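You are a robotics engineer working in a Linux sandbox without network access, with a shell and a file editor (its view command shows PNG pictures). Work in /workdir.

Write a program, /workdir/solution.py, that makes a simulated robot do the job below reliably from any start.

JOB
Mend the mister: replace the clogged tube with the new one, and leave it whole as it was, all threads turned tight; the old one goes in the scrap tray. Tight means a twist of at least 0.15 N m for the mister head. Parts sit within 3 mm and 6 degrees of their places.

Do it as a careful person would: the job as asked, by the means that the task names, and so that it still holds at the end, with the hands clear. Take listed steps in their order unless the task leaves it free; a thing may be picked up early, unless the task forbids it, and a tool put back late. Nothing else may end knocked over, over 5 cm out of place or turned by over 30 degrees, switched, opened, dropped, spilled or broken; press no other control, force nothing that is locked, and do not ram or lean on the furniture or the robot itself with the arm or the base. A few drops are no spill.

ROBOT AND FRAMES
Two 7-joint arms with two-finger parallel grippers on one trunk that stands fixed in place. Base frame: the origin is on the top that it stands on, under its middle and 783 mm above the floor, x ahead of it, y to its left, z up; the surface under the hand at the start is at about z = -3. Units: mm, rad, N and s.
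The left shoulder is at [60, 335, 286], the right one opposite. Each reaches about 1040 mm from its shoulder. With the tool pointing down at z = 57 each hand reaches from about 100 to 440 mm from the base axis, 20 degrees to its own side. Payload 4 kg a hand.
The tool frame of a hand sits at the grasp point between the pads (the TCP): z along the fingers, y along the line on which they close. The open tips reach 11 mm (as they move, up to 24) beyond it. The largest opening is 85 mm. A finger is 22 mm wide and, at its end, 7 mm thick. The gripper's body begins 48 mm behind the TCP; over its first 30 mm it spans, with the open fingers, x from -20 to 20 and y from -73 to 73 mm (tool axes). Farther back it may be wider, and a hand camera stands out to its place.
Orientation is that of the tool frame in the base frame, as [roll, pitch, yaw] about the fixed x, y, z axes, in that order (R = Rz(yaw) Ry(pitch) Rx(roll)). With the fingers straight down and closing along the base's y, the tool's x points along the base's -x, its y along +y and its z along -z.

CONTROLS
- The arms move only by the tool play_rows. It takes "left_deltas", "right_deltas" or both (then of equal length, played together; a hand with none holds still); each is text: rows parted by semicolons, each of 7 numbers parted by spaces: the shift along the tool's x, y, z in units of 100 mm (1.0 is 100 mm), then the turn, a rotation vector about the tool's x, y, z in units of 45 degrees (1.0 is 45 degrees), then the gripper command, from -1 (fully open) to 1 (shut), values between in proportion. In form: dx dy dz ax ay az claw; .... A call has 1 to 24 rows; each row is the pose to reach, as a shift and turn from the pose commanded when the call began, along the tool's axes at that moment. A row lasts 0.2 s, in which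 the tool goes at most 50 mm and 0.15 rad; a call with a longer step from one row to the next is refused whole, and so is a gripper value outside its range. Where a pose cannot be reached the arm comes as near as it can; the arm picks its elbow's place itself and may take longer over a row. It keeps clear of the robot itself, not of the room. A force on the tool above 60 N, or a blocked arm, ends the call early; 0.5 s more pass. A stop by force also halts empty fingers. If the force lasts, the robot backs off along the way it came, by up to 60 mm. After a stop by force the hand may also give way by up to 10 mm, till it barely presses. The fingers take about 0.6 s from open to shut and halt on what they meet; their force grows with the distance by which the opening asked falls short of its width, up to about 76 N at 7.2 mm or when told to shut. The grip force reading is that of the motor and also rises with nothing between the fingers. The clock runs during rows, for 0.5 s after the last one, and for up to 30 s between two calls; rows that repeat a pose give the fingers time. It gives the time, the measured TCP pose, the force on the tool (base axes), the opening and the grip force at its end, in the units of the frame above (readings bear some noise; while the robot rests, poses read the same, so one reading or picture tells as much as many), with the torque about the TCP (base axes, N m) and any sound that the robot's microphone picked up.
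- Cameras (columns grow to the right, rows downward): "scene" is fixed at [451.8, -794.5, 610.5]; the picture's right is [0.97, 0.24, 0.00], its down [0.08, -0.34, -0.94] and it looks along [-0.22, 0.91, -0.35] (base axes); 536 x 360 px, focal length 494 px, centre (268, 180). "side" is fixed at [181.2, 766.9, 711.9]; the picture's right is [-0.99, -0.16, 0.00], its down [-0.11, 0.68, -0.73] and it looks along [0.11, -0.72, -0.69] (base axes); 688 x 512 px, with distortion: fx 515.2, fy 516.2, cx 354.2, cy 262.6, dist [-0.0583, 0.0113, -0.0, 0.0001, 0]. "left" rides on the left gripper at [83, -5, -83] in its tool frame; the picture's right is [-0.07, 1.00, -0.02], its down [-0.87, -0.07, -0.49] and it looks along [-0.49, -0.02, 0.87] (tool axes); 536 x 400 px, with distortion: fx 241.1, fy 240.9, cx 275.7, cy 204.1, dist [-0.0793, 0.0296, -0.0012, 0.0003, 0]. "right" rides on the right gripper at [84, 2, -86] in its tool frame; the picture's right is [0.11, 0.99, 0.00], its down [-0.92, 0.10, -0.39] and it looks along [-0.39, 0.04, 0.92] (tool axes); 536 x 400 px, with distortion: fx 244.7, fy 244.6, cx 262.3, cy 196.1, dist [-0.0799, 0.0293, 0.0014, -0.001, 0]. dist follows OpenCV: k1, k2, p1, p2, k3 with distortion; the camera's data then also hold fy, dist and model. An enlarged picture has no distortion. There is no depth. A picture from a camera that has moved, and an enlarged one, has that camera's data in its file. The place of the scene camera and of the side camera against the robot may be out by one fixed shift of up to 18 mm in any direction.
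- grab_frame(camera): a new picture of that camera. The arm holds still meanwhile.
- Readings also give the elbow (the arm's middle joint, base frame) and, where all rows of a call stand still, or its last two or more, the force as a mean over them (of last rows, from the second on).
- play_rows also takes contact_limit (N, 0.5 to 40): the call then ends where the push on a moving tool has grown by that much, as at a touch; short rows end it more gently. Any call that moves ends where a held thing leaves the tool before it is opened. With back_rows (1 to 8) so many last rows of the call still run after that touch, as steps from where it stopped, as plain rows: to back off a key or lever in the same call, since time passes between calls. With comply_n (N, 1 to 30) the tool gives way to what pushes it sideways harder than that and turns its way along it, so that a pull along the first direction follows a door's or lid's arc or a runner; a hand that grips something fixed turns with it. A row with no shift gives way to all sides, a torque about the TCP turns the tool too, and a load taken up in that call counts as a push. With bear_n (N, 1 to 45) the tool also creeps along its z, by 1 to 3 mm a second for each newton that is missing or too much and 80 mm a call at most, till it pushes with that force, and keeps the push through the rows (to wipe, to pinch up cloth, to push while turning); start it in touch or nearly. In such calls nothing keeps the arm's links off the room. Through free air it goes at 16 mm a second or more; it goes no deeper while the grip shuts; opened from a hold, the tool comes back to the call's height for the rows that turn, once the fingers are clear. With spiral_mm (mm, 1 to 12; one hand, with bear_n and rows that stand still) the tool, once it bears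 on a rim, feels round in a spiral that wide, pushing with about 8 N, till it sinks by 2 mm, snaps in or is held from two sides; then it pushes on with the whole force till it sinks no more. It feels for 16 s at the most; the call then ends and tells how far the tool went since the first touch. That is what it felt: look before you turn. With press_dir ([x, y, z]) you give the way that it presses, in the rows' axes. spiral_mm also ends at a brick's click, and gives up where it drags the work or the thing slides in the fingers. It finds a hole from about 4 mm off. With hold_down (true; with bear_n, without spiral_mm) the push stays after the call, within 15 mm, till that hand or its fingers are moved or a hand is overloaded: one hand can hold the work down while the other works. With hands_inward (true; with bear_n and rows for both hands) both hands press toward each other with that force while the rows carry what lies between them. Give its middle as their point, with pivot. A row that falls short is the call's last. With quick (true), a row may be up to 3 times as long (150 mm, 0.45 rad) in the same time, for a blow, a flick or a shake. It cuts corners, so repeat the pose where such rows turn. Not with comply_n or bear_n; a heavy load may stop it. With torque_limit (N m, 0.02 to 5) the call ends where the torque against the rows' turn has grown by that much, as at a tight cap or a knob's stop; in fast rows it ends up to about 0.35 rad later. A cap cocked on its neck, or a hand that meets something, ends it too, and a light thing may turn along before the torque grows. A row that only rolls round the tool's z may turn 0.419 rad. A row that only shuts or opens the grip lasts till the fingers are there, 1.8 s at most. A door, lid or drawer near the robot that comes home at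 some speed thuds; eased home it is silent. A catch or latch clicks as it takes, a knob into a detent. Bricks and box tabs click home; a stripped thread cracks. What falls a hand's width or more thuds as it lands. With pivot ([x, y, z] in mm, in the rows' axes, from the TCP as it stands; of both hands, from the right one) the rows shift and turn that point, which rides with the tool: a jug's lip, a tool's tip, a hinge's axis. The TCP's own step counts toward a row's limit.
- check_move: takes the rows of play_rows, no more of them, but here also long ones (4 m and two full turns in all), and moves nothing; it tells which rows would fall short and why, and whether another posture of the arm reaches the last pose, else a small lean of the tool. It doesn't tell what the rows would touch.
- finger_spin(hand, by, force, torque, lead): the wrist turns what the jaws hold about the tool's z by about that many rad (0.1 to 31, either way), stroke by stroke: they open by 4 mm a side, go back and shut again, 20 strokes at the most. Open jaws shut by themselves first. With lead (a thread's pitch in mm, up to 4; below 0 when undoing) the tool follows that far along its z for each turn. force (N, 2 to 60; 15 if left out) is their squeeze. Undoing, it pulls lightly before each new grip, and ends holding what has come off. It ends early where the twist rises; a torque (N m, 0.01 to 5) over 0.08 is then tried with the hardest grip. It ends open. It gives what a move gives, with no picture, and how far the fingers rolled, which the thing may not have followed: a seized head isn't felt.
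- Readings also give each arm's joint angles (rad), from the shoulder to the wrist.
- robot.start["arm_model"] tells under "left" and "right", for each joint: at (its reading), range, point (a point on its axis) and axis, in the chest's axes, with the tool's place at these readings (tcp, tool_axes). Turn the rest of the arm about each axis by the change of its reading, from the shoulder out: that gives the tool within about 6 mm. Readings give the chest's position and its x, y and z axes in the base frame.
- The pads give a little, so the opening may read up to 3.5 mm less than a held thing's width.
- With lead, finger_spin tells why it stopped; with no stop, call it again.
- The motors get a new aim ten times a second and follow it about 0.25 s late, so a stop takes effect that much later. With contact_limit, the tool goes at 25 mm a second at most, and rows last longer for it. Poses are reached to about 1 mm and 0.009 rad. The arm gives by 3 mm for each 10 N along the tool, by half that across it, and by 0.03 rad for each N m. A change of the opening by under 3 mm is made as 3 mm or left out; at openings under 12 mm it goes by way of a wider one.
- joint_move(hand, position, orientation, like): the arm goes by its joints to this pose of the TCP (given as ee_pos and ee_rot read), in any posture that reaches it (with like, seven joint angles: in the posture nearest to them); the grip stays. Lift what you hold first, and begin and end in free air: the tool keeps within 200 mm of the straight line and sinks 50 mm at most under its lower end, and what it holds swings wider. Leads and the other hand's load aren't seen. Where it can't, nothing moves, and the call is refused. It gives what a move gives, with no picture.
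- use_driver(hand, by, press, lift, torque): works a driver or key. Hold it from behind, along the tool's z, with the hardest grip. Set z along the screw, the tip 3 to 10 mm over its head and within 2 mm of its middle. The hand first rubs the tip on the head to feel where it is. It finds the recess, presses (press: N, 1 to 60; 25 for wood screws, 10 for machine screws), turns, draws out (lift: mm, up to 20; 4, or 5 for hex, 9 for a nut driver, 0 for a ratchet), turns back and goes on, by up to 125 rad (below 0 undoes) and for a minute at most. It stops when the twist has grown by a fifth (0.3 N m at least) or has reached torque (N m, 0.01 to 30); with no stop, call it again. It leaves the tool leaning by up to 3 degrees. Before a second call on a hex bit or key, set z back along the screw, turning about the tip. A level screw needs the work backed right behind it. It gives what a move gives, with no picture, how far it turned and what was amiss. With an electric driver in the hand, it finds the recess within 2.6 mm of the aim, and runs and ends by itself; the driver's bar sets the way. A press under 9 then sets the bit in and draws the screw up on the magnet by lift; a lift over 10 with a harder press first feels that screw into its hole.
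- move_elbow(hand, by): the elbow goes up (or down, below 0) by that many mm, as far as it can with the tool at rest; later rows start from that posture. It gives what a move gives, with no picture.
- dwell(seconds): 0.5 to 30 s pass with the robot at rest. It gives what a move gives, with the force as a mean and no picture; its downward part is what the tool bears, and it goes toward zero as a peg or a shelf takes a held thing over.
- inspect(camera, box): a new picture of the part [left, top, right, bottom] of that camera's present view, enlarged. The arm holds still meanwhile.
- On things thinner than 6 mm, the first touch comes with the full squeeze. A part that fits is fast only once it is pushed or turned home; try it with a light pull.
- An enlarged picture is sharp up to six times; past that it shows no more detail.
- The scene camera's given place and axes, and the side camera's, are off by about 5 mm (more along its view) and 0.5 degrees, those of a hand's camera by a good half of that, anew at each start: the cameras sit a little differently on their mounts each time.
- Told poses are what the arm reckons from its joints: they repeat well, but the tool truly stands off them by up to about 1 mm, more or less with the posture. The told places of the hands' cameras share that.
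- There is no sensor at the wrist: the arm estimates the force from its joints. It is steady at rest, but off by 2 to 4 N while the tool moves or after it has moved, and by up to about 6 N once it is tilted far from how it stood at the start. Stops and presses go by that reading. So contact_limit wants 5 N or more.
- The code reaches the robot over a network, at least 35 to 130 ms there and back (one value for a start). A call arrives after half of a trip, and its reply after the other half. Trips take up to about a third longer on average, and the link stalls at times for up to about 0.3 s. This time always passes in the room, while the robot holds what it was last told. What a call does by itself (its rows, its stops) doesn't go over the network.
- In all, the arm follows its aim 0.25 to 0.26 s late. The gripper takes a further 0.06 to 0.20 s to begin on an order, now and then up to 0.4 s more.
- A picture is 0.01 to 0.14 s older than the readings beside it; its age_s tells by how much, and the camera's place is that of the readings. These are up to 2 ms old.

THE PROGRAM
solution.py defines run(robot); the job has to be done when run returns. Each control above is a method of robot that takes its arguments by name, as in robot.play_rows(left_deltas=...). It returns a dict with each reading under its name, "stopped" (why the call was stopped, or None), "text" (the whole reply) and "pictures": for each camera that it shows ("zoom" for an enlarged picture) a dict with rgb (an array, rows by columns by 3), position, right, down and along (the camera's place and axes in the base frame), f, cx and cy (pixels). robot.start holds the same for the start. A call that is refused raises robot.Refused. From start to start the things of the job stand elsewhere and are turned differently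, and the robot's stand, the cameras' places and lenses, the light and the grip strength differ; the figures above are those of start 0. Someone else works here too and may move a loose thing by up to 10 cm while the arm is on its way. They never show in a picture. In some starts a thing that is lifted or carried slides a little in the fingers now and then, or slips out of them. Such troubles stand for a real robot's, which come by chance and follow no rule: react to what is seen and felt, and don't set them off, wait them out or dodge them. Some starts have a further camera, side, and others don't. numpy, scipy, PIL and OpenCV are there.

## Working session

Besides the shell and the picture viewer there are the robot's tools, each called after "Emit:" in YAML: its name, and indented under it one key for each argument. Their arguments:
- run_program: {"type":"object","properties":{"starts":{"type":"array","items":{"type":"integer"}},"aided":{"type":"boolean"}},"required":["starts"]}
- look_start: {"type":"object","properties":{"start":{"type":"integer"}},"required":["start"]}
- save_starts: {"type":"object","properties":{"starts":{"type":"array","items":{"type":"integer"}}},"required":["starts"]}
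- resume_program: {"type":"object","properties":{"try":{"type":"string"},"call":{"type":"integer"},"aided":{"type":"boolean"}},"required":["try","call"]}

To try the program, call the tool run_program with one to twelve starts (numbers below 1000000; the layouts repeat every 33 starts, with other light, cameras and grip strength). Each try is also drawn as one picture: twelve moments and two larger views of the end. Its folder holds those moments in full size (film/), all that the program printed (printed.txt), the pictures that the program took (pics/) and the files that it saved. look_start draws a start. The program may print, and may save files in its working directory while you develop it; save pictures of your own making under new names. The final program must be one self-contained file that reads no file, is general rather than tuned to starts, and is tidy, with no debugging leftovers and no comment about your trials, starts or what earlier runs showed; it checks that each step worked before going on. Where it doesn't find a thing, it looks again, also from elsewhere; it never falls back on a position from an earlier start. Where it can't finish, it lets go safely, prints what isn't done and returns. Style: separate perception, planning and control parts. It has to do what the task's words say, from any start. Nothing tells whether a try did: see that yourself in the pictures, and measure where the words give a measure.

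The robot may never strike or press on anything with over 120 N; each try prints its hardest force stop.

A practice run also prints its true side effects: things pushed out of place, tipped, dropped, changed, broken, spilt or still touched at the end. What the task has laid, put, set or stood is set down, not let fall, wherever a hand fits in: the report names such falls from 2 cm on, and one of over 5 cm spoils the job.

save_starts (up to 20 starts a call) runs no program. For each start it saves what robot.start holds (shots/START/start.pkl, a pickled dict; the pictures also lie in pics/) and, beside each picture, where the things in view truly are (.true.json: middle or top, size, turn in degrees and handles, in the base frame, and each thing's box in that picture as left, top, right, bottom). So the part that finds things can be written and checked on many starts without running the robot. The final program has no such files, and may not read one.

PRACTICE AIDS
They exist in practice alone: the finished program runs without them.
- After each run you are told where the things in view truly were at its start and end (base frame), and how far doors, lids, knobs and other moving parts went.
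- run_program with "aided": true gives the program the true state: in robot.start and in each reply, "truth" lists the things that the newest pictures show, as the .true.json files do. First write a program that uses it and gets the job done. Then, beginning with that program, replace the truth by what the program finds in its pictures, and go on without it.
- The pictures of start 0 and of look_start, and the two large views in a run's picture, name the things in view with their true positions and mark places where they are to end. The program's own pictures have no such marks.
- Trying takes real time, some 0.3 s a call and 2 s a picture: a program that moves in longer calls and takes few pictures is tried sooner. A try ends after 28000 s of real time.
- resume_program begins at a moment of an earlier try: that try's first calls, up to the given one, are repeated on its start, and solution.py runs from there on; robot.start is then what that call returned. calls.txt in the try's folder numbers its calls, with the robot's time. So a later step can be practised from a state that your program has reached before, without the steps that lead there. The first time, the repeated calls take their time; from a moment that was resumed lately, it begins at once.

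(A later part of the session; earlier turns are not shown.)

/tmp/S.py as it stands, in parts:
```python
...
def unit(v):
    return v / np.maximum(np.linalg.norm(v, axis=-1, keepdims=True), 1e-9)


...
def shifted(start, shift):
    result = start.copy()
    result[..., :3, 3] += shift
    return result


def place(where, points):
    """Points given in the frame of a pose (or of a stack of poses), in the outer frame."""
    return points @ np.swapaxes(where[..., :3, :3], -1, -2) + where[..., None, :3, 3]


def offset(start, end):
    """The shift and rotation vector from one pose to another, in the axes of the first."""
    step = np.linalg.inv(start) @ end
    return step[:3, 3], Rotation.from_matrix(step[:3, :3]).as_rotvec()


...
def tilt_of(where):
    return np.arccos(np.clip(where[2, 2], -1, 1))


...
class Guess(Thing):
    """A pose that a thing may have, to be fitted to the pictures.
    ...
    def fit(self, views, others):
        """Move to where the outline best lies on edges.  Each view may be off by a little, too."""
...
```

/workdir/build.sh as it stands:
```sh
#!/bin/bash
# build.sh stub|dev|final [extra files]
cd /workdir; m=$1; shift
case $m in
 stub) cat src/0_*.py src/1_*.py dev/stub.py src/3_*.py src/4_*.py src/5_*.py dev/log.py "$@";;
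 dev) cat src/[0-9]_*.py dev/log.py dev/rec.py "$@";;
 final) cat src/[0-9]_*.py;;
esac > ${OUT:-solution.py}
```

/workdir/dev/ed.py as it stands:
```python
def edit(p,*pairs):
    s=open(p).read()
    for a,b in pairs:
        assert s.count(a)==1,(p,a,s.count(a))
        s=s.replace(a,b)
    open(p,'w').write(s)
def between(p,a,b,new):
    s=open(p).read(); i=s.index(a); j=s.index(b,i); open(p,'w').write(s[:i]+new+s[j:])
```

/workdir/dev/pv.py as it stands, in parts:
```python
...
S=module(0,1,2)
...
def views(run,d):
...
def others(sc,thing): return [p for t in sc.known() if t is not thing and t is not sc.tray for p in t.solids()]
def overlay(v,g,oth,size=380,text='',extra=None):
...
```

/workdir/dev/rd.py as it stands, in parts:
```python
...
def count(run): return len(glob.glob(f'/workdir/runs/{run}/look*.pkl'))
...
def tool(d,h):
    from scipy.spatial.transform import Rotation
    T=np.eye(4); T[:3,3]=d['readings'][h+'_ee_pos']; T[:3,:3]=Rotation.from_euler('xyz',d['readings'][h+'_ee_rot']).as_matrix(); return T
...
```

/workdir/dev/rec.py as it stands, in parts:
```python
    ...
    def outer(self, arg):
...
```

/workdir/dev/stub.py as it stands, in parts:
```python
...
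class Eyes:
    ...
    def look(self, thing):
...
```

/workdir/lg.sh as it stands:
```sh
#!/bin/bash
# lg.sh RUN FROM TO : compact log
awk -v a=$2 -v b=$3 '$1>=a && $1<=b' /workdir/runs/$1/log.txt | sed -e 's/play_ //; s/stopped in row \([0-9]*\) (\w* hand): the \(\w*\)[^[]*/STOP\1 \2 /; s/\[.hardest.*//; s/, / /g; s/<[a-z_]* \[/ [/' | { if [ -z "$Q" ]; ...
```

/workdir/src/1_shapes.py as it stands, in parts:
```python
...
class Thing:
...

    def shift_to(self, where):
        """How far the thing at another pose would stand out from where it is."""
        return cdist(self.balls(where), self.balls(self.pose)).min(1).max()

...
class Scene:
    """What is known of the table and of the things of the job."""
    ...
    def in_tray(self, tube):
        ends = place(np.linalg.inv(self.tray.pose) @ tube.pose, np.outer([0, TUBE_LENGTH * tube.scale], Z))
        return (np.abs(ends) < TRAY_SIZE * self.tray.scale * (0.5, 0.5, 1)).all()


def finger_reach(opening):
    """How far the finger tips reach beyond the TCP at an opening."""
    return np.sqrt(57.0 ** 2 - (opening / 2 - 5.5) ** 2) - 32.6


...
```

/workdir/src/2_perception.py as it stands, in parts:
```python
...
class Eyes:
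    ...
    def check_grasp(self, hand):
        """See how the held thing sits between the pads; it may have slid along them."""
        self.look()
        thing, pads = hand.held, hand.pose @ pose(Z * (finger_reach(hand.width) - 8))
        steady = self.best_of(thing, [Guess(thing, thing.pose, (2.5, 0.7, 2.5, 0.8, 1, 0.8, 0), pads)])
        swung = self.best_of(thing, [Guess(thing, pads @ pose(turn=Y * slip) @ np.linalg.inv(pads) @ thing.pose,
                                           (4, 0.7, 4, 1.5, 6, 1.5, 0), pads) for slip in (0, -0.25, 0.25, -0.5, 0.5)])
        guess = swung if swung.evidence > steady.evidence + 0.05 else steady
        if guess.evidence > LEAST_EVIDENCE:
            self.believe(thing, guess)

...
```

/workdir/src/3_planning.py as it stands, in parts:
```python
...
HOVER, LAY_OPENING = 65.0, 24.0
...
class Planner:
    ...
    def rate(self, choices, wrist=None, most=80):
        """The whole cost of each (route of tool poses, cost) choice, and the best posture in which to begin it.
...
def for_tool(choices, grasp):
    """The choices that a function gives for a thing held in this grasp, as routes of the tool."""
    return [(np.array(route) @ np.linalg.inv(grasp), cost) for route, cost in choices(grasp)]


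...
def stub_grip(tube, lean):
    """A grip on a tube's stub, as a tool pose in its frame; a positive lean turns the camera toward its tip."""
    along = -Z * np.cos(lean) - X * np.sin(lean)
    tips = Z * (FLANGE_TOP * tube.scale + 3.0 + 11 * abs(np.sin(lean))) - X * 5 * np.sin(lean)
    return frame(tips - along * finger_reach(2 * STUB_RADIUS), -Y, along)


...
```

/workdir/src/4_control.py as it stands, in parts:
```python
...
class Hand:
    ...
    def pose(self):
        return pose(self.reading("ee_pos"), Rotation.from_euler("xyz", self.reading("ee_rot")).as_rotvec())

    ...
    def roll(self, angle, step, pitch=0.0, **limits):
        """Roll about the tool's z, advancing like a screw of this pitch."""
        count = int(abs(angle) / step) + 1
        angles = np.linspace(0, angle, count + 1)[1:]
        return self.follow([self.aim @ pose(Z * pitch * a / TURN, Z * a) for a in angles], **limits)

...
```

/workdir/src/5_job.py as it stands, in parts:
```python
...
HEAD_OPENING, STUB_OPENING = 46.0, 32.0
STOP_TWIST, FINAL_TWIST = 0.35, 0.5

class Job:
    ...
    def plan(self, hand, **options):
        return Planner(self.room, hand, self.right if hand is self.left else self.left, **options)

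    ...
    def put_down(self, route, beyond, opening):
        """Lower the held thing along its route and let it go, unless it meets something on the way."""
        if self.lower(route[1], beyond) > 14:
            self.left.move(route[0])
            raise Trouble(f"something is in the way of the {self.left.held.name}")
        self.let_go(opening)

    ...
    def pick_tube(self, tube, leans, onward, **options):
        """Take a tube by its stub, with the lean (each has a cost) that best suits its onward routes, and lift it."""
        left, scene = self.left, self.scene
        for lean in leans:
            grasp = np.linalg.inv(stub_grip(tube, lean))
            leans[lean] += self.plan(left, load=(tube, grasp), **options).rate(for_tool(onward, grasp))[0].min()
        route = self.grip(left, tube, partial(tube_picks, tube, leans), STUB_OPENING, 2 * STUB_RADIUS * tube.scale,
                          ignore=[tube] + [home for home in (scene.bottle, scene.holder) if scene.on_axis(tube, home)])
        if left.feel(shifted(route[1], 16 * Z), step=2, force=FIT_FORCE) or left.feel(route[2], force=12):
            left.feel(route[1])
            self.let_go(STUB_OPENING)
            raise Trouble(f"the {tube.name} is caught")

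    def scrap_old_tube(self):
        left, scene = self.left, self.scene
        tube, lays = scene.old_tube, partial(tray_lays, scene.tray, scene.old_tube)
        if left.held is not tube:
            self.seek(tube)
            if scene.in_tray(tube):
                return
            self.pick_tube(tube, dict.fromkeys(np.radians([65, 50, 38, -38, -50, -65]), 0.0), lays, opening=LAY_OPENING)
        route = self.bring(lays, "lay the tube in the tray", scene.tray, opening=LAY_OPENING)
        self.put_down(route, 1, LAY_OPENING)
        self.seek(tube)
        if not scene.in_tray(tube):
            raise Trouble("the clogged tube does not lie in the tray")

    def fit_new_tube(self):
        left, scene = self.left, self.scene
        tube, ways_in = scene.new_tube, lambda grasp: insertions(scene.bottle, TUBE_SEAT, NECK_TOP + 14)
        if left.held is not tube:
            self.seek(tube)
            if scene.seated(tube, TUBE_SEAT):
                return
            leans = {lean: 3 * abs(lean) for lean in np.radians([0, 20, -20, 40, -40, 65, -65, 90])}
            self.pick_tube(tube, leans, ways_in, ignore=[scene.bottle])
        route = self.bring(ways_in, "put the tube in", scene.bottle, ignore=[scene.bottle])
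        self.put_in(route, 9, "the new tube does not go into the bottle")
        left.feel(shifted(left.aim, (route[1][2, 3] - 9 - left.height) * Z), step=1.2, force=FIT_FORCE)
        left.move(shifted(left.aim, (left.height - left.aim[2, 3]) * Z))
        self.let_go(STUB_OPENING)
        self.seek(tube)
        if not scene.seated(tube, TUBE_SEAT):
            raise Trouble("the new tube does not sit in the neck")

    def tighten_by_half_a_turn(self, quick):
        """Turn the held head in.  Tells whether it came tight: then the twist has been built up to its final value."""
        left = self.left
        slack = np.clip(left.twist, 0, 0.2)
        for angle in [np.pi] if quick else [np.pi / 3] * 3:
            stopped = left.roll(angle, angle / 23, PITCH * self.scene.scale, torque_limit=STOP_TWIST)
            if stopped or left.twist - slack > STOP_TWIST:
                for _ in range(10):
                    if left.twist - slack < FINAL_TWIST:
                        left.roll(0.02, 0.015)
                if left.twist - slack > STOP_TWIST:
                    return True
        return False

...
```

```bash
cd /workdir && cat > dev/sum.py <<'E'
"""summary of dev runs: python dev/sum.py GLOB"""
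import sys,glob,re
for r in sorted(glob.glob('/workdir/runs/'+sys.argv[1]+'*')):
    L=open(r+'/log.txt').read().split('\n'); see=open(r+'/see.txt').read().split('\n')
    mz=lambda l:[float(v) for v in re.search(r'Mz (\S+) (\S+)',l).groups()]
    k=[i for i,l in enumerate(L) if 'tighten_by' in l]
    tw=''
    if k:
        a=mz(L[k[-1]]); b=mz(L[k[-1]+1]); tw='twist L%.2f R%.2f'%(a[0]-b[0],b[1]-a[1])
    push=[l for l in L if 'feel<fit_new' in l]; pf=[re.search(r'F \[[^]]*, (\S+)\]',l).group(1) for l in push]
    ch=[re.findall(r' d(\S+)',l) for l in see if ' check ' in l]
    low=min((float(re.findall(r'(-?\d\.\d\d)/\d+ (?:d|new)',l)[-1]),l.split('|')[0][:34]) for l in see if re.findall(r'(-?\d\.\d\d)/\d+ (?:d|new)',l))
    print(r.split('/')[-1],'undo',sum('roll<unscrew' in l for l in L),'spirals',[l.split('put_in<')[1][:3] for l in L if 'feel_round' in l],tw,'push',pf,'grasp',*[c[0] if c else '-' for c in ch],'low',*low)
E
python dev/sum.py '01[67]'; cut -c1-230 runs/017_start1011/see.txt | sed -n 16,26p;  W=170 ./lg.sh 017_start1011 108 150 | grep -v "settle\|travel"
```

```text
016_start13 undo 5 spirals ['put'] twist L0.67 R0.62 push ['25.8'] grasp 6.0 0.8 1.9 1.4 low -1.5 L1 c8 locat new tube True 0s 
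016_start14 undo 4 spirals ['put'] twist L0.76 R0.90 push ['19.9'] grasp 1.2 0.8 1.2 1.2 low -1.5 L1 c7 locat new tube True 0s 
016_start15 undo 4 spirals ['put'] twist L0.82 R0.94 push ['27.0'] grasp 5.4 12.1 2.2 1.0 low -1.5 L1 c7 locat new tube True 0s 
016_start6 undo 6 spirals [] twist L0.95 R0.90 push ['21.7'] grasp 2.9 1.3 0.8 1.0 low -1.5 L1 c8 locat new tube True 0s 
017_start1007 undo 7 spirals [] twist L0.89 R1.23 push ['21.0'] grasp 0.7 1.0 1.5 2.1 low -1.5 L1 c8 locat new tube True 0s 
017_start1008 undo 6 spirals [] twist L0.36 R0.43 push ['24.9'] grasp 2.3 5.4 1.5 10.7 0.5 low -1.5 L1 c7 locat new tube True 0s 
017_start1009 undo 5 spirals [] twist L0.55 R0.94 push ['25.4'] grasp 1.0 2.0 2.0 1.8 low -1.5 L1 c7 locat new tube True 0s 
017_start1010 undo 5 spirals [] twist L1.04 R0.96 push ['20.3'] grasp 1.1 1.2 2.7 1.8 low -1.5 L1 c7 locat new tube True 0s 
017_start1011 undo 6 spirals [] twist L0.76 R0.72 push ['18.3'] grasp 1.3 0.8 0.8 0.4 low -1.5 L1 c7 locat new tube True 0s 
017_start1013 undo 6 spirals ['put'] twist L0.57 R0.63 push ['20.1'] grasp 0.7 2.3 1.0 4.3 low -1.5 L1 c8 locat new tube True 0s 
017_start1014 undo 4 spirals [] twist L0.55 R0.57 push ['23.2'] grasp 0.9 1.0 0.8 1.6 low -1.5 L1 c7 locat new tube True 0s 
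017_start1015 undo 5 spirals [] twist L0.78 R0.45 push ['25.0'] grasp 0.6 0.9 1.7 0.9 low -1.5 L1 c8 locat new tube True 0s 
L11 c94 locat clogged tube True 0s | bottle*1 0.68/299 | holder*1 0.58/52 | tray*1 0.55/67 | head*1 0.45/307 | clo*1 0.49/83 d0.8
L11 c94 locat clogged tube True 0s | 
L12 c99 locat clogged tube True 1s | bottle*1 0.67/324 | holder*1 0.65/53 | tray*1 0.56/67 | head*1 0.51/330 | clo*1 0.58/150 d1.1
L13 c111 locat scrap tray True 0s | bottle*1 0.74/210 | holder*1 0.45/77 | head*1 0.48/158 | tray*1 0.65/187 d2.2
L14 c115 check clogged tube None 1s | clo*1 0.64/183 | clo*5 0.65/180 d0.8
L15 c123 locat clogged tube True 1s | bottle*1 0.73/210 | holder*1 0.58/113 | tray*1 0.64/215 | head*1 0.48/158 | clo*1 0.44/230 d17.4
L15 c123 locat clogged tube True 0s | 
L16 c129 locat clogged tube True 1s | bottle*1 0.73/210 | holder*1 0.68/145 | tray*1 0.69/179 | head*1 0.47/158 | clo*1 0.53/232 d8.3
L17 c134 locat clogged tube True 1s | bottle*1 0.73/210 | holder*1 0.67/132 | tray*1 0.68/163 | head*1 0.48/158 | clo*1 0.58/228 d2.1
L17 c134 locat new tube True 0s | new*1 0.54/88 d1.2
L18 c139 locat new tube True 1s | bottle*1 0.67/279 | holder*1 0.68/156 | tray*1 0.66/151 | head*1 0.51/279 | new*1 0.60/189 d1.2
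118 t 252.2 feel<lower<put_down [12 8.0] L [212.9 230.3 60.6] F [1.7 3.9 1.5] Mz 0.16 -0.38 w 12.5 q7 2.6  
119 t 254.0 feel<lower<put_down [6 6] L [213.2 230.1 54.0] F [0.7 3.4 2.5] Mz -0.02 -0.33 w 12.5 q7 2.6  
120 t 255.4 set_opening<release<let_go [3] L [213.2 230.1 54.0] F [0.6 3.3 2.6] Mz -0.03 -0.32 w 24.0 q7 2.6  
121 t 256.6 move<let_go<put_down [3] L [211.8 214.2 113.0] F [2.2 4.0 -0.2] Mz 0.11 -0.33 w 24.0 q7 2.7  
124 t 259.5 set_opening<grip<pick_tube [3] L [211.8 214.4 112.7] F [2.1 4.0 0.2] Mz 0.08 -0.35 w 32.0 q7 2.7  
131 t 282.4 feel<grip<pick_tube [13 8.0] L [226.9 221.3 47.6] F [0.1 2.1 3.2] Mz 0.11 -0.35 w 32.0 q7 -2.7 STOP11 force ["stopped in row 11 (left hand): the force on the 
132 t 283.4 move<grip<pick_tube [2] L [229.8 196.0 83.6] F [1.0 3.5 -0.1] Mz -0.02 -0.34 w 32.0 q7 -2.7  
141 t 294.5 feel<grip<pick_tube [13 8.0] L [312.7 213.3 156.1] F [0.8 0.0 0.9] Mz 0.02 -0.35 w 32.0 q7 -2.4  
142 t 296.1 set_opening<grip<pick_tube [3] L [312.7 213.1 156.1] F [0.0 0.3 1.1] Mz -0.03 -0.34 w 12.5 q7 -2.4  
143 t 298.2 feel<pick_tube<fit_new_tube [8 40.0] L [312.7 212.9 172.2] F [0.1 0.8 -1.0] Mz 0.05 -0.31 w 12.5 q7 -2.4  
144 t 303.6 feel<pick_tube<fit_new_tube [24 12] L [312.6 213.0 290.8] F [0.1 1.4 -0.6] Mz 0.02 -0.34 w 12.5 q7 -2.5  
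145 t 304.6 feel<pick_tube<fit_new_tube [2 12] L [312.8 212.5 300.7] F [0.9 0.1 -0.8] Mz 0.08 -0.32 w 12.5 q7 -2.5  
```

```bash
cd /workdir && cat >> dev/pv.py <<'E'
def believed(run,n):
    """scene as believed after look n (taken from the next record)"""
    d=look(run,n); e=look(run,n+1) if n<count(run) else d; sc=S.Scene(); sc.scale=e['scale']; sc.tray.scale=e['tray']; sc.table=e['table']
    for t in(sc.bottle,sc.head,sc.holder,sc.tray,*sc.tubes):
        t.pose=e['belief'].get(t.name)
        if t.name in(d['held'],e['held']): t.pose=d['belief'].get(t.name)
    return d,sc
def show(items,size=330,f='/tmp/v.png'):
    ims=[]
    for run,n,a in items:
        d,sc=believed(run,n); th=getattr(sc,a); oth=others(sc,th)
        ims.append(np.vstack([overlay(v,th,oth,size=size,text=f'{run} {n}') for v in views(run,d)]))
    cv2.imwrite(f,np.hstack(ims)[...,::-1])
E
grep -h check runs/016_start15/see.txt runs/017_start1008/see.txt runs/016_start13/see.txt| cut -c1-110; python - <<'E'
import sys; sys.path.insert(0,'/workdir/dev')
from pv import *
show([('017_start1011',n,'old_tube') for n in(15,16,17)],400)
for n in(15,16,17):
    d,sc=believed('017_start1011',n); t=sc.old_tube
    print(S.place(np.linalg.inv(sc.tray.pose)@t.pose,np.outer([0,139*t.scale],S.Z)).ravel(),S.TRAY_SIZE*sc.tray.scale*(.5,.5,1))
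E
```

```text
L8 c65 check mister head None 1s | head*1 0.50/311 | head*5 0.51/314 d5.4
L12 c89 check clogged tube None 1s | clo*1 0.22/71 | clo*5 0.50/73 d12.1
L16 c114 check new tube None 1s | new*1 0.54/197 | new*5 0.54/197 d2.2
L20 c140 check mister head None 1s | head*1 0.49/235 | head*5 0.48/233 d1.0
L10 c86 check mister head None 1s | head*1 0.60/201 | head*5 0.61/203 d2.3
L14 c112 check clogged tube None 1s | clo*1 0.56/181 | clo*5 0.58/182 d5.4
L18 c136 check new tube None 1s | new*1 0.55/213 | new*5 0.54/213 d1.5
L22 c164 check mister head None 1s | head*1 0.33/384 | head*5 0.49/404 d10.7
L24 c171 check mister head None 1s | head*1 0.45/360 | head*5 0.45/362 d0.5
L9 c77 check mister head None 1s | head*1 0.55/259 | head*5 0.59/254 d6.0
L13 c104 check clogged tube None 1s | clo*1 0.63/294 | clo*5 0.63/294 d0.8
L17 c129 check new tube None 1s | new*1 0.52/187 | new*5 0.51/189 d1.9
L21 c157 check mister head None 1s | head*1 0.43/193 | head*5 0.43/194 d1.4
[-77.   13.3  13.8  69.    5.2  30.1] [84.2 34.5 29.7]
[-78.4  13.7  12.2  68.4   8.9  22.3] [84.2 34.5 29.7]
[-80.   14.1  11.7  66.8   9.1  20.8] [84.2 34.5 29.7]
```

View /tmp/v.png

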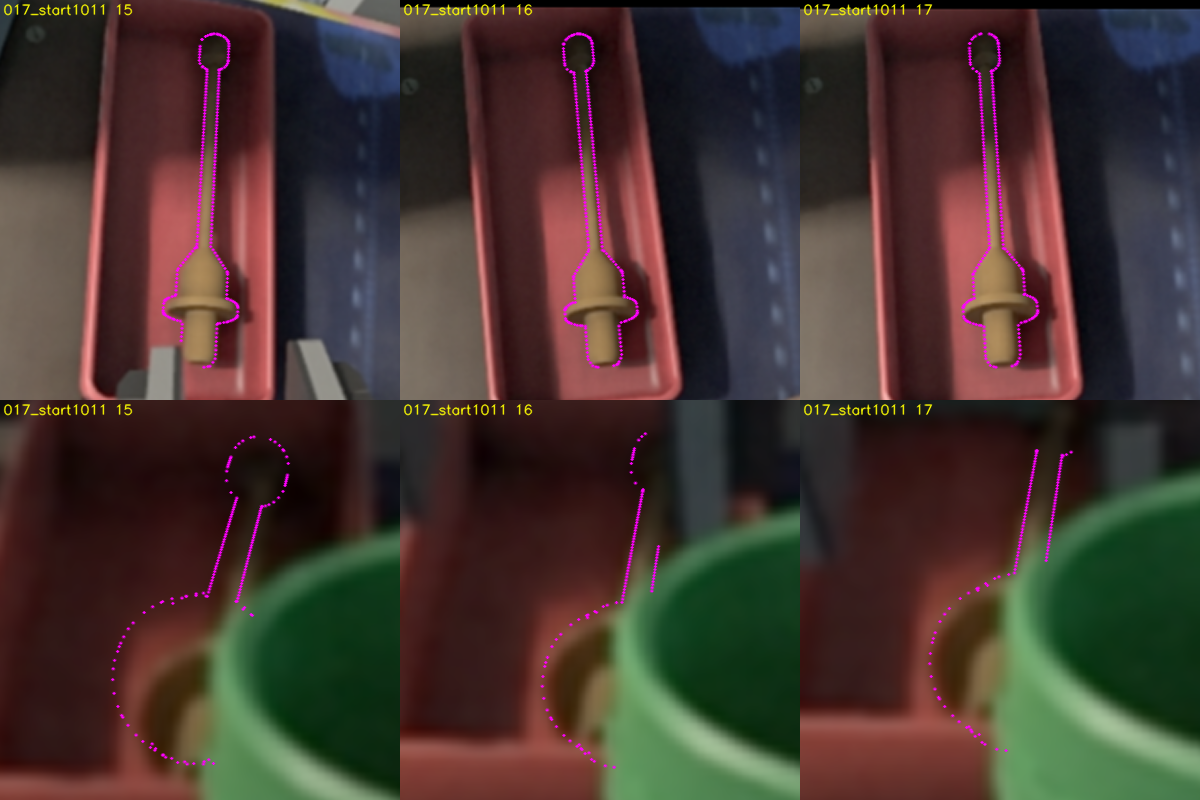

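```bash
cd /workdir && python - <<'E'
import sys; sys.path.insert(0,'/workdir/dev')
from pv import *
ims=[]
for run,n,a in[('016_start15',8,'head'),('016_start15',12,'old_tube'),('017_start1008',14,'old_tube'),('017_start1008',22,'head')]:
    d,sc=believed(run,n); th=getattr(sc,a); oth=others(sc,th); V=views(run,d); T=tool(d,'left'); pads=T@S.pose(S.Z*(S.finger_reach(d['readings']['left_grip_width'])-8))
    g=max((S.Guess(th,pads@S.pose(turn=S.Y*k)@np.linalg.inv(pads)@th.pose,(4,.7,4,1.5,6,1.5,0),pads).fit(V,oth) for k in(0,-.25,.25)),key=lambda g:g.evidence)
    D=np.linalg.inv(pads)@g.pose@np.linalg.inv(th.pose)@pads; sh,tu=S.offset(np.eye(4),D); print(run,n,a,sh,np.degrees(tu),'gravity in tool',-T[2,:3]*10)
    ims.append(np.vstack([overlay(V[0],th,oth,size=330,text=f'{run} {n} before'),overlay(V[0],g,oth,size=330,text='fit')]))
cv2.imwrite('/tmp/v.png',np.hstack(ims)[...,::-1])
E
W=150 ./lg.sh 017_start1008 152 178 | grep -v settle;  W=150 ./lg.sh 017_start1008 226 245 | grep -v settle
```

```text
016_start15 8 head [-0.5  0.2  2.7] [ 0.5  4.4 -0.6] gravity in tool [-0.  0. 10.]
016_start15 12 old_tube [ 0.1  0.1 -0.6] [-0.6  5.4 -0.4] gravity in tool [5.9 2.5 7.7]
017_start1008 14 old_tube [1.8 0.1 2.6] [ 0.3 -3.6 -0.2] gravity in tool [-4.6 -4.8  7.5]
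017_start1008 22 head [-0.4 -0.4  3.5] [-0.4  8.8 -0.1] gravity in tool [ 0. -0. 10.]
154 t 322.9 feel<grip<grip_head [14 8.0] L [367.5 386.7 54.1] F [0.2 1.1 -0.4] Mz -0.04 0.28 w 46.0 q7 1.7  
155 t 324.5 set_opening<grip<grip_head [3] L [368.0 386.7 54.3] F [0.4 1.1 -0.3] Mz -0.03 0.28 w 23.2 q7 1.7  
156 t 325.7 move<put_head_on<screw_head_on [3] L [368.2 386.4 119.5] F [-0.2 1.4 -1.2] Mz 0.14 0.23 w 23.2 q7 1.7  
157 t 331.9 joint swing<travel<go [] L [358.8 230.5 249.6] F [0.5 0.6 -2.3] Mz 0.06 0.26 w 23.2 q7 -0.0  
158 t 333.8 joint swing<travel<go [] L [289.0 220.8 209.0] F [0.8 0.8 -0.3] Mz 0.04 0.23 w 23.2 q7 -0.4  
165 t 338.3 travel<go<reach [2] L [292.6 220.5 212.1] F [0.1 0.7 -0.7] Mz 0.09 0.31 w 23.2 q7 -0.3  
173 t 344.4 feel<lower<put_in [6 8.0] L [292.4 220.4 181.8] F [0.6 1.1 -0.4] Mz 0.19 0.28 w 23.2 q7 -0.3  
174 t 346.4 feel<lower<put_in [9 6] L [292.4 220.2 176.9] F [0.2 1.0 0.6] Mz 0.18 0.28 w 23.2 q7 -0.3 STOP7 force ["stopped in row 7 (left hand): the 
175 t 348.0 set_opening<release<let_go [3] L [292.4 220.2 176.9] F [0.1 1.1 0.5] Mz 0.18 0.27 w 45.5 q7 -0.3  
176 t 349.2 move<let_go<grip_head [3] L [295.8 219.6 242.5] F [0.6 0.9 -1.0] Mz 0.18 0.25 w 45.5 q7 -0.3  
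177 t 350.5 joint swing<travel<go [] L [289.2 219.9 239.0] F [-0.7 0.6 -0.8] Mz -0.03 0.25 w 45.5 q7 -0.4  
226 t 479.9 roll<tighten_by_half_a_turn<screw_head_on [24 0.35] L [289.4 220.4 168.0] F [0.2 1.3 2.2] Mz 0.02 0.12 w 23.2 q7 0.6  
227 t 486.5 roll<tighten_by_half_a_turn<screw_head_on [24 0.35] L [289.4 220.1 167.7] F [0.1 0.0 3.5] Mz -0.02 0.19 w 23.2 q7 1.7  
228 t 491.9 roll<tighten_by_half_a_turn<screw_head_on [24 0.35] L [289.3 220.4 167.2] F [-0.6 1.2 3.4] Mz -0.06 0.16 w 23.2 q7 2.7  
229 t 493.5 set_opening<release<let_go [3] L [289.1 220.3 165.9] F [0.1 0.5 -0.7] Mz 0.0 0.18 w 45.5 q7 2.7  
230 t 494.7 move<let_go<grip_head [3] L [289.0 220.1 231.5] F [0.0 0.0 -1.8] Mz 0.04 0.19 w 45.5 q7 2.8  
231 t 504.7 joint swing<travel<go [] L [289.3 220.6 231.6] F [1.6 0.6 0.2] Mz -0.1 0.16 w 45.5 q7 -0.4  
236 t 510.3 feel<grip<grip_head [13 8.0] L [289.5 220.2 166.1] F [0.2 1.4 -0.8] Mz 0.14 0.16 w 45.5 q7 -0.4  
237 t 511.9 set_opening<grip<grip_head [3] L [289.5 220.3 166.4] F [0.2 1.6 -0.4] Mz 0.14 0.16 w 23.2 q7 -0.4  
238 t 518.1 roll<tighten_by_half_a_turn<screw_head_on [24 0.35] L [289.4 220.2 165.9] F [0.9 1.1 0.6] Mz 0.15 0.18 w 23.2 q7 0.6  
239 t 523.5 roll<tighten_by_half_a_turn<screw_head_on [24 0.35] L [289.2 220.3 165.6] F [0.0 1.6 -1.3] Mz 0.11 0.18 w 23.2 q7 1.7  
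240 t 528.0 roll<tighten_by_half_a_turn<screw_head_on [24 0.35] L [289.4 220.5 165.4] F [0.5 0.6 -0.3] Mz 0.21 0.27 w 23.2 q7 2.2 STOP14 torque ['stop
241 t 529.0 roll<tighten_by_half_a_turn<screw_head_on [2] L [289.9 220.4 165.2] F [0.4 0.6 -0.7] Mz 0.42 0.1 w 23.2 q7 2.2  
242 t 530.0 roll<tighten_by_half_a_turn<screw_head_on [2] L [289.4 220.6 165.3] F [1.2 -0.1 -0.9] Mz 0.65 -0.15 w 23.2 q7 2.2  
243 t 531.5 set_opening<release<let_go [3] L [289.5 220.6 165.3] F [0.9 0.0 -0.3] Mz 0.29 0.28 w 45.5 q7 2.2  
244 t 532.6 move<let_go<screw_head_on [3] L [289.5 220.1 230.5] F [0.3 0.7 -1.9] Mz 0.0 0.28 w 45.5 q7 2.3  
```

View /tmp/v.png

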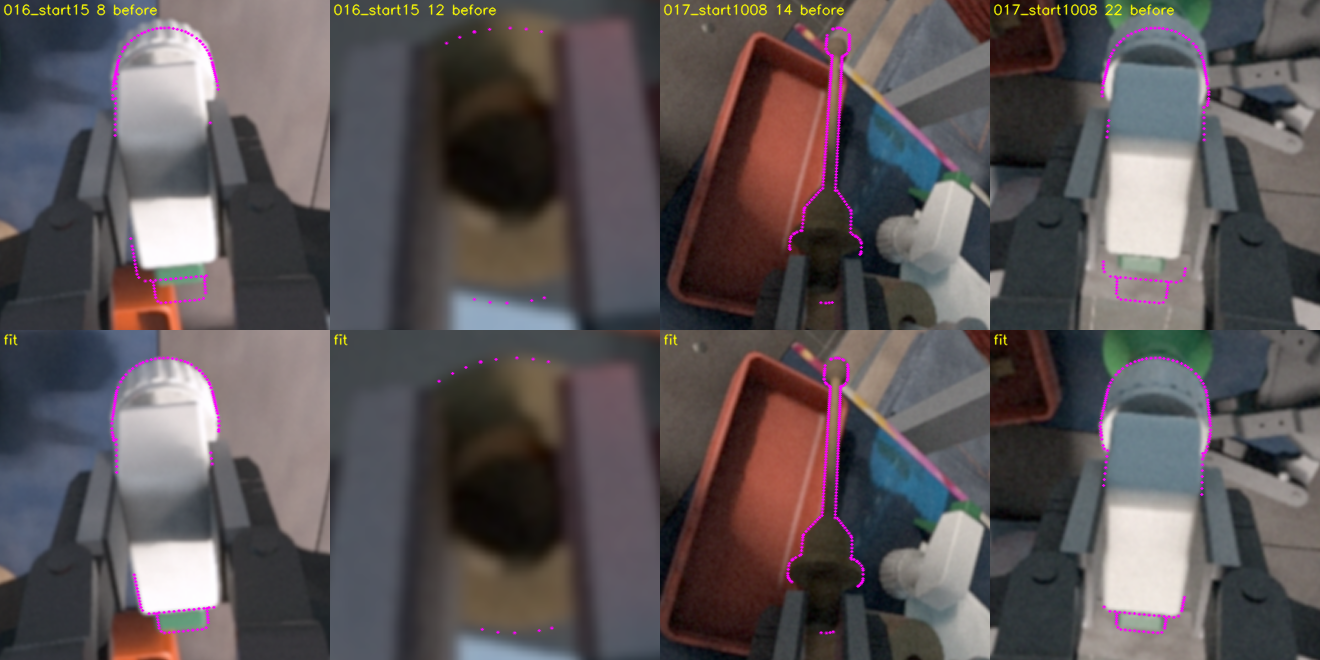

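```bash
cd /workdir && python - <<'E'
import sys; sys.path.insert(0,'dev')
from ed import *
edit('src/1_shapes.py',("self.tray.scale * (0.5, 0.5, 1)).all()","self.tray.scale * (0.5, 0.5, 1.2)).all()"),
('''    def shift_to(self, where):''','''    def lying(self):
        """The thing's pose once it has tipped over about its origin, the way it leans, and come to rest."""
        hinge = unit(np.cross(Z, self.pose[:3, 2]))
        return pose(self.position, hinge * (tilt_of(self.shape.rests[0]) - tilt_of(self.pose))) @ shifted(self.pose, -self.position)

    def shift_to(self, where):'''))
edit('src/2_perception.py',("        guess = swung if swung.evidence > steady.evidence + 0.05 else steady\n",
"        guess = swung if swung.evidence > steady.evidence + 0.05 * (thing.shift_to(steady.pose) < 3) else steady\n"))
edit('src/5_job.py',("        self.put_down(route, 1, LAY_OPENING)\n","        self.put_down(route, 1, LAY_OPENING)\n        tube.pose = tube.lying()\n"),
("STOP_TWIST, FINAL_TWIST = 0.35, 0.5","STOP_TWIST, FINAL_TWIST = 0.35, 0.6"),
('''                for _ in range(10):
                    if left.twist - slack < FINAL_TWIST:
                        left.roll(0.02, 0.015)
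''','''                for _ in range(15):
                    if left.twist - slack < FINAL_TWIST:
                        left.roll(0.014, 0.01)
'''),
('''        """Take a tube by its stub, with the lean (each has a cost) that best suits its onward routes, and lift it."""
        left, scene = self.left, self.scene
        for lean in leans:
            grasp = np.linalg.inv(stub_grip(tube, lean))
            leans[lean] += self.plan(left, load=(tube, grasp), **options).rate(for_tool(onward, grasp))[0].min()
''','''        """Take a tube by its stub, with the lean that best suits its onward routes, and lift it."""
        left, scene = self.left, self.scene
        leans = {np.radians(lean): cost for lean, cost in leans.items()}
        for lean in leans:
            grasp = np.linalg.inv(stub_grip(tube, lean))
            leans[lean] += self.plan(left, load=(tube, grasp), **options).rate(for_tool(onward, grasp))[0].min()
'''),
("dict.fromkeys(np.radians([65, 50, 38, -38, -50, -65]), 0.0)","LAYING_LEANS"),
("            leans = {lean: 3 * abs(lean) for lean in np.radians([0, 20, -20, 40, -40, 65, -65, 90])}\n            self.pick_tube(tube, leans,","            self.pick_tube(tube, FITTING_LEANS,"),
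("FINAL_TWIST = 0.35, 0.6\n","""FINAL_TWIST = 0.35, 0.6
# Leans of the hand against a tube, in degrees, with their costs; below 0 its camera sees little of the tube.
LAYING_LEANS = {38: 0, 50: 0, 65: 0, -38: 2.5, -50: 2.5, -65: 2.5}
FITTING_LEANS = {0: 0, 20: 0.5, 40: 1.5, 65: 3, 90: 4.5, -20: 4, -40: 5, -65: 6}
"""))
edit('dev/sum.py',("(-?\\d\\.\\d\\d)/\\d+ (?:d|new)',l)[-1])"," (\\d\\.\\d\\d)/\\d+ (?:d|new)',l)[-1])"),("if re.findall(r'(-?\\d","if re.findall(r' (\\d"))
E
python dev/fake.py "range(33)"; ./build.sh dev
```

```text
33 runs 0 with trouble 0 failed
t [336. 367. 377. 382.]; cpu [ 7.  8. 10. 11.]; swings [12. 18. 21. 24.]; drop [11. 18. 24. 30.]; Counter({'[38,': 20, '[50,': 11, '[65,': 2})
```

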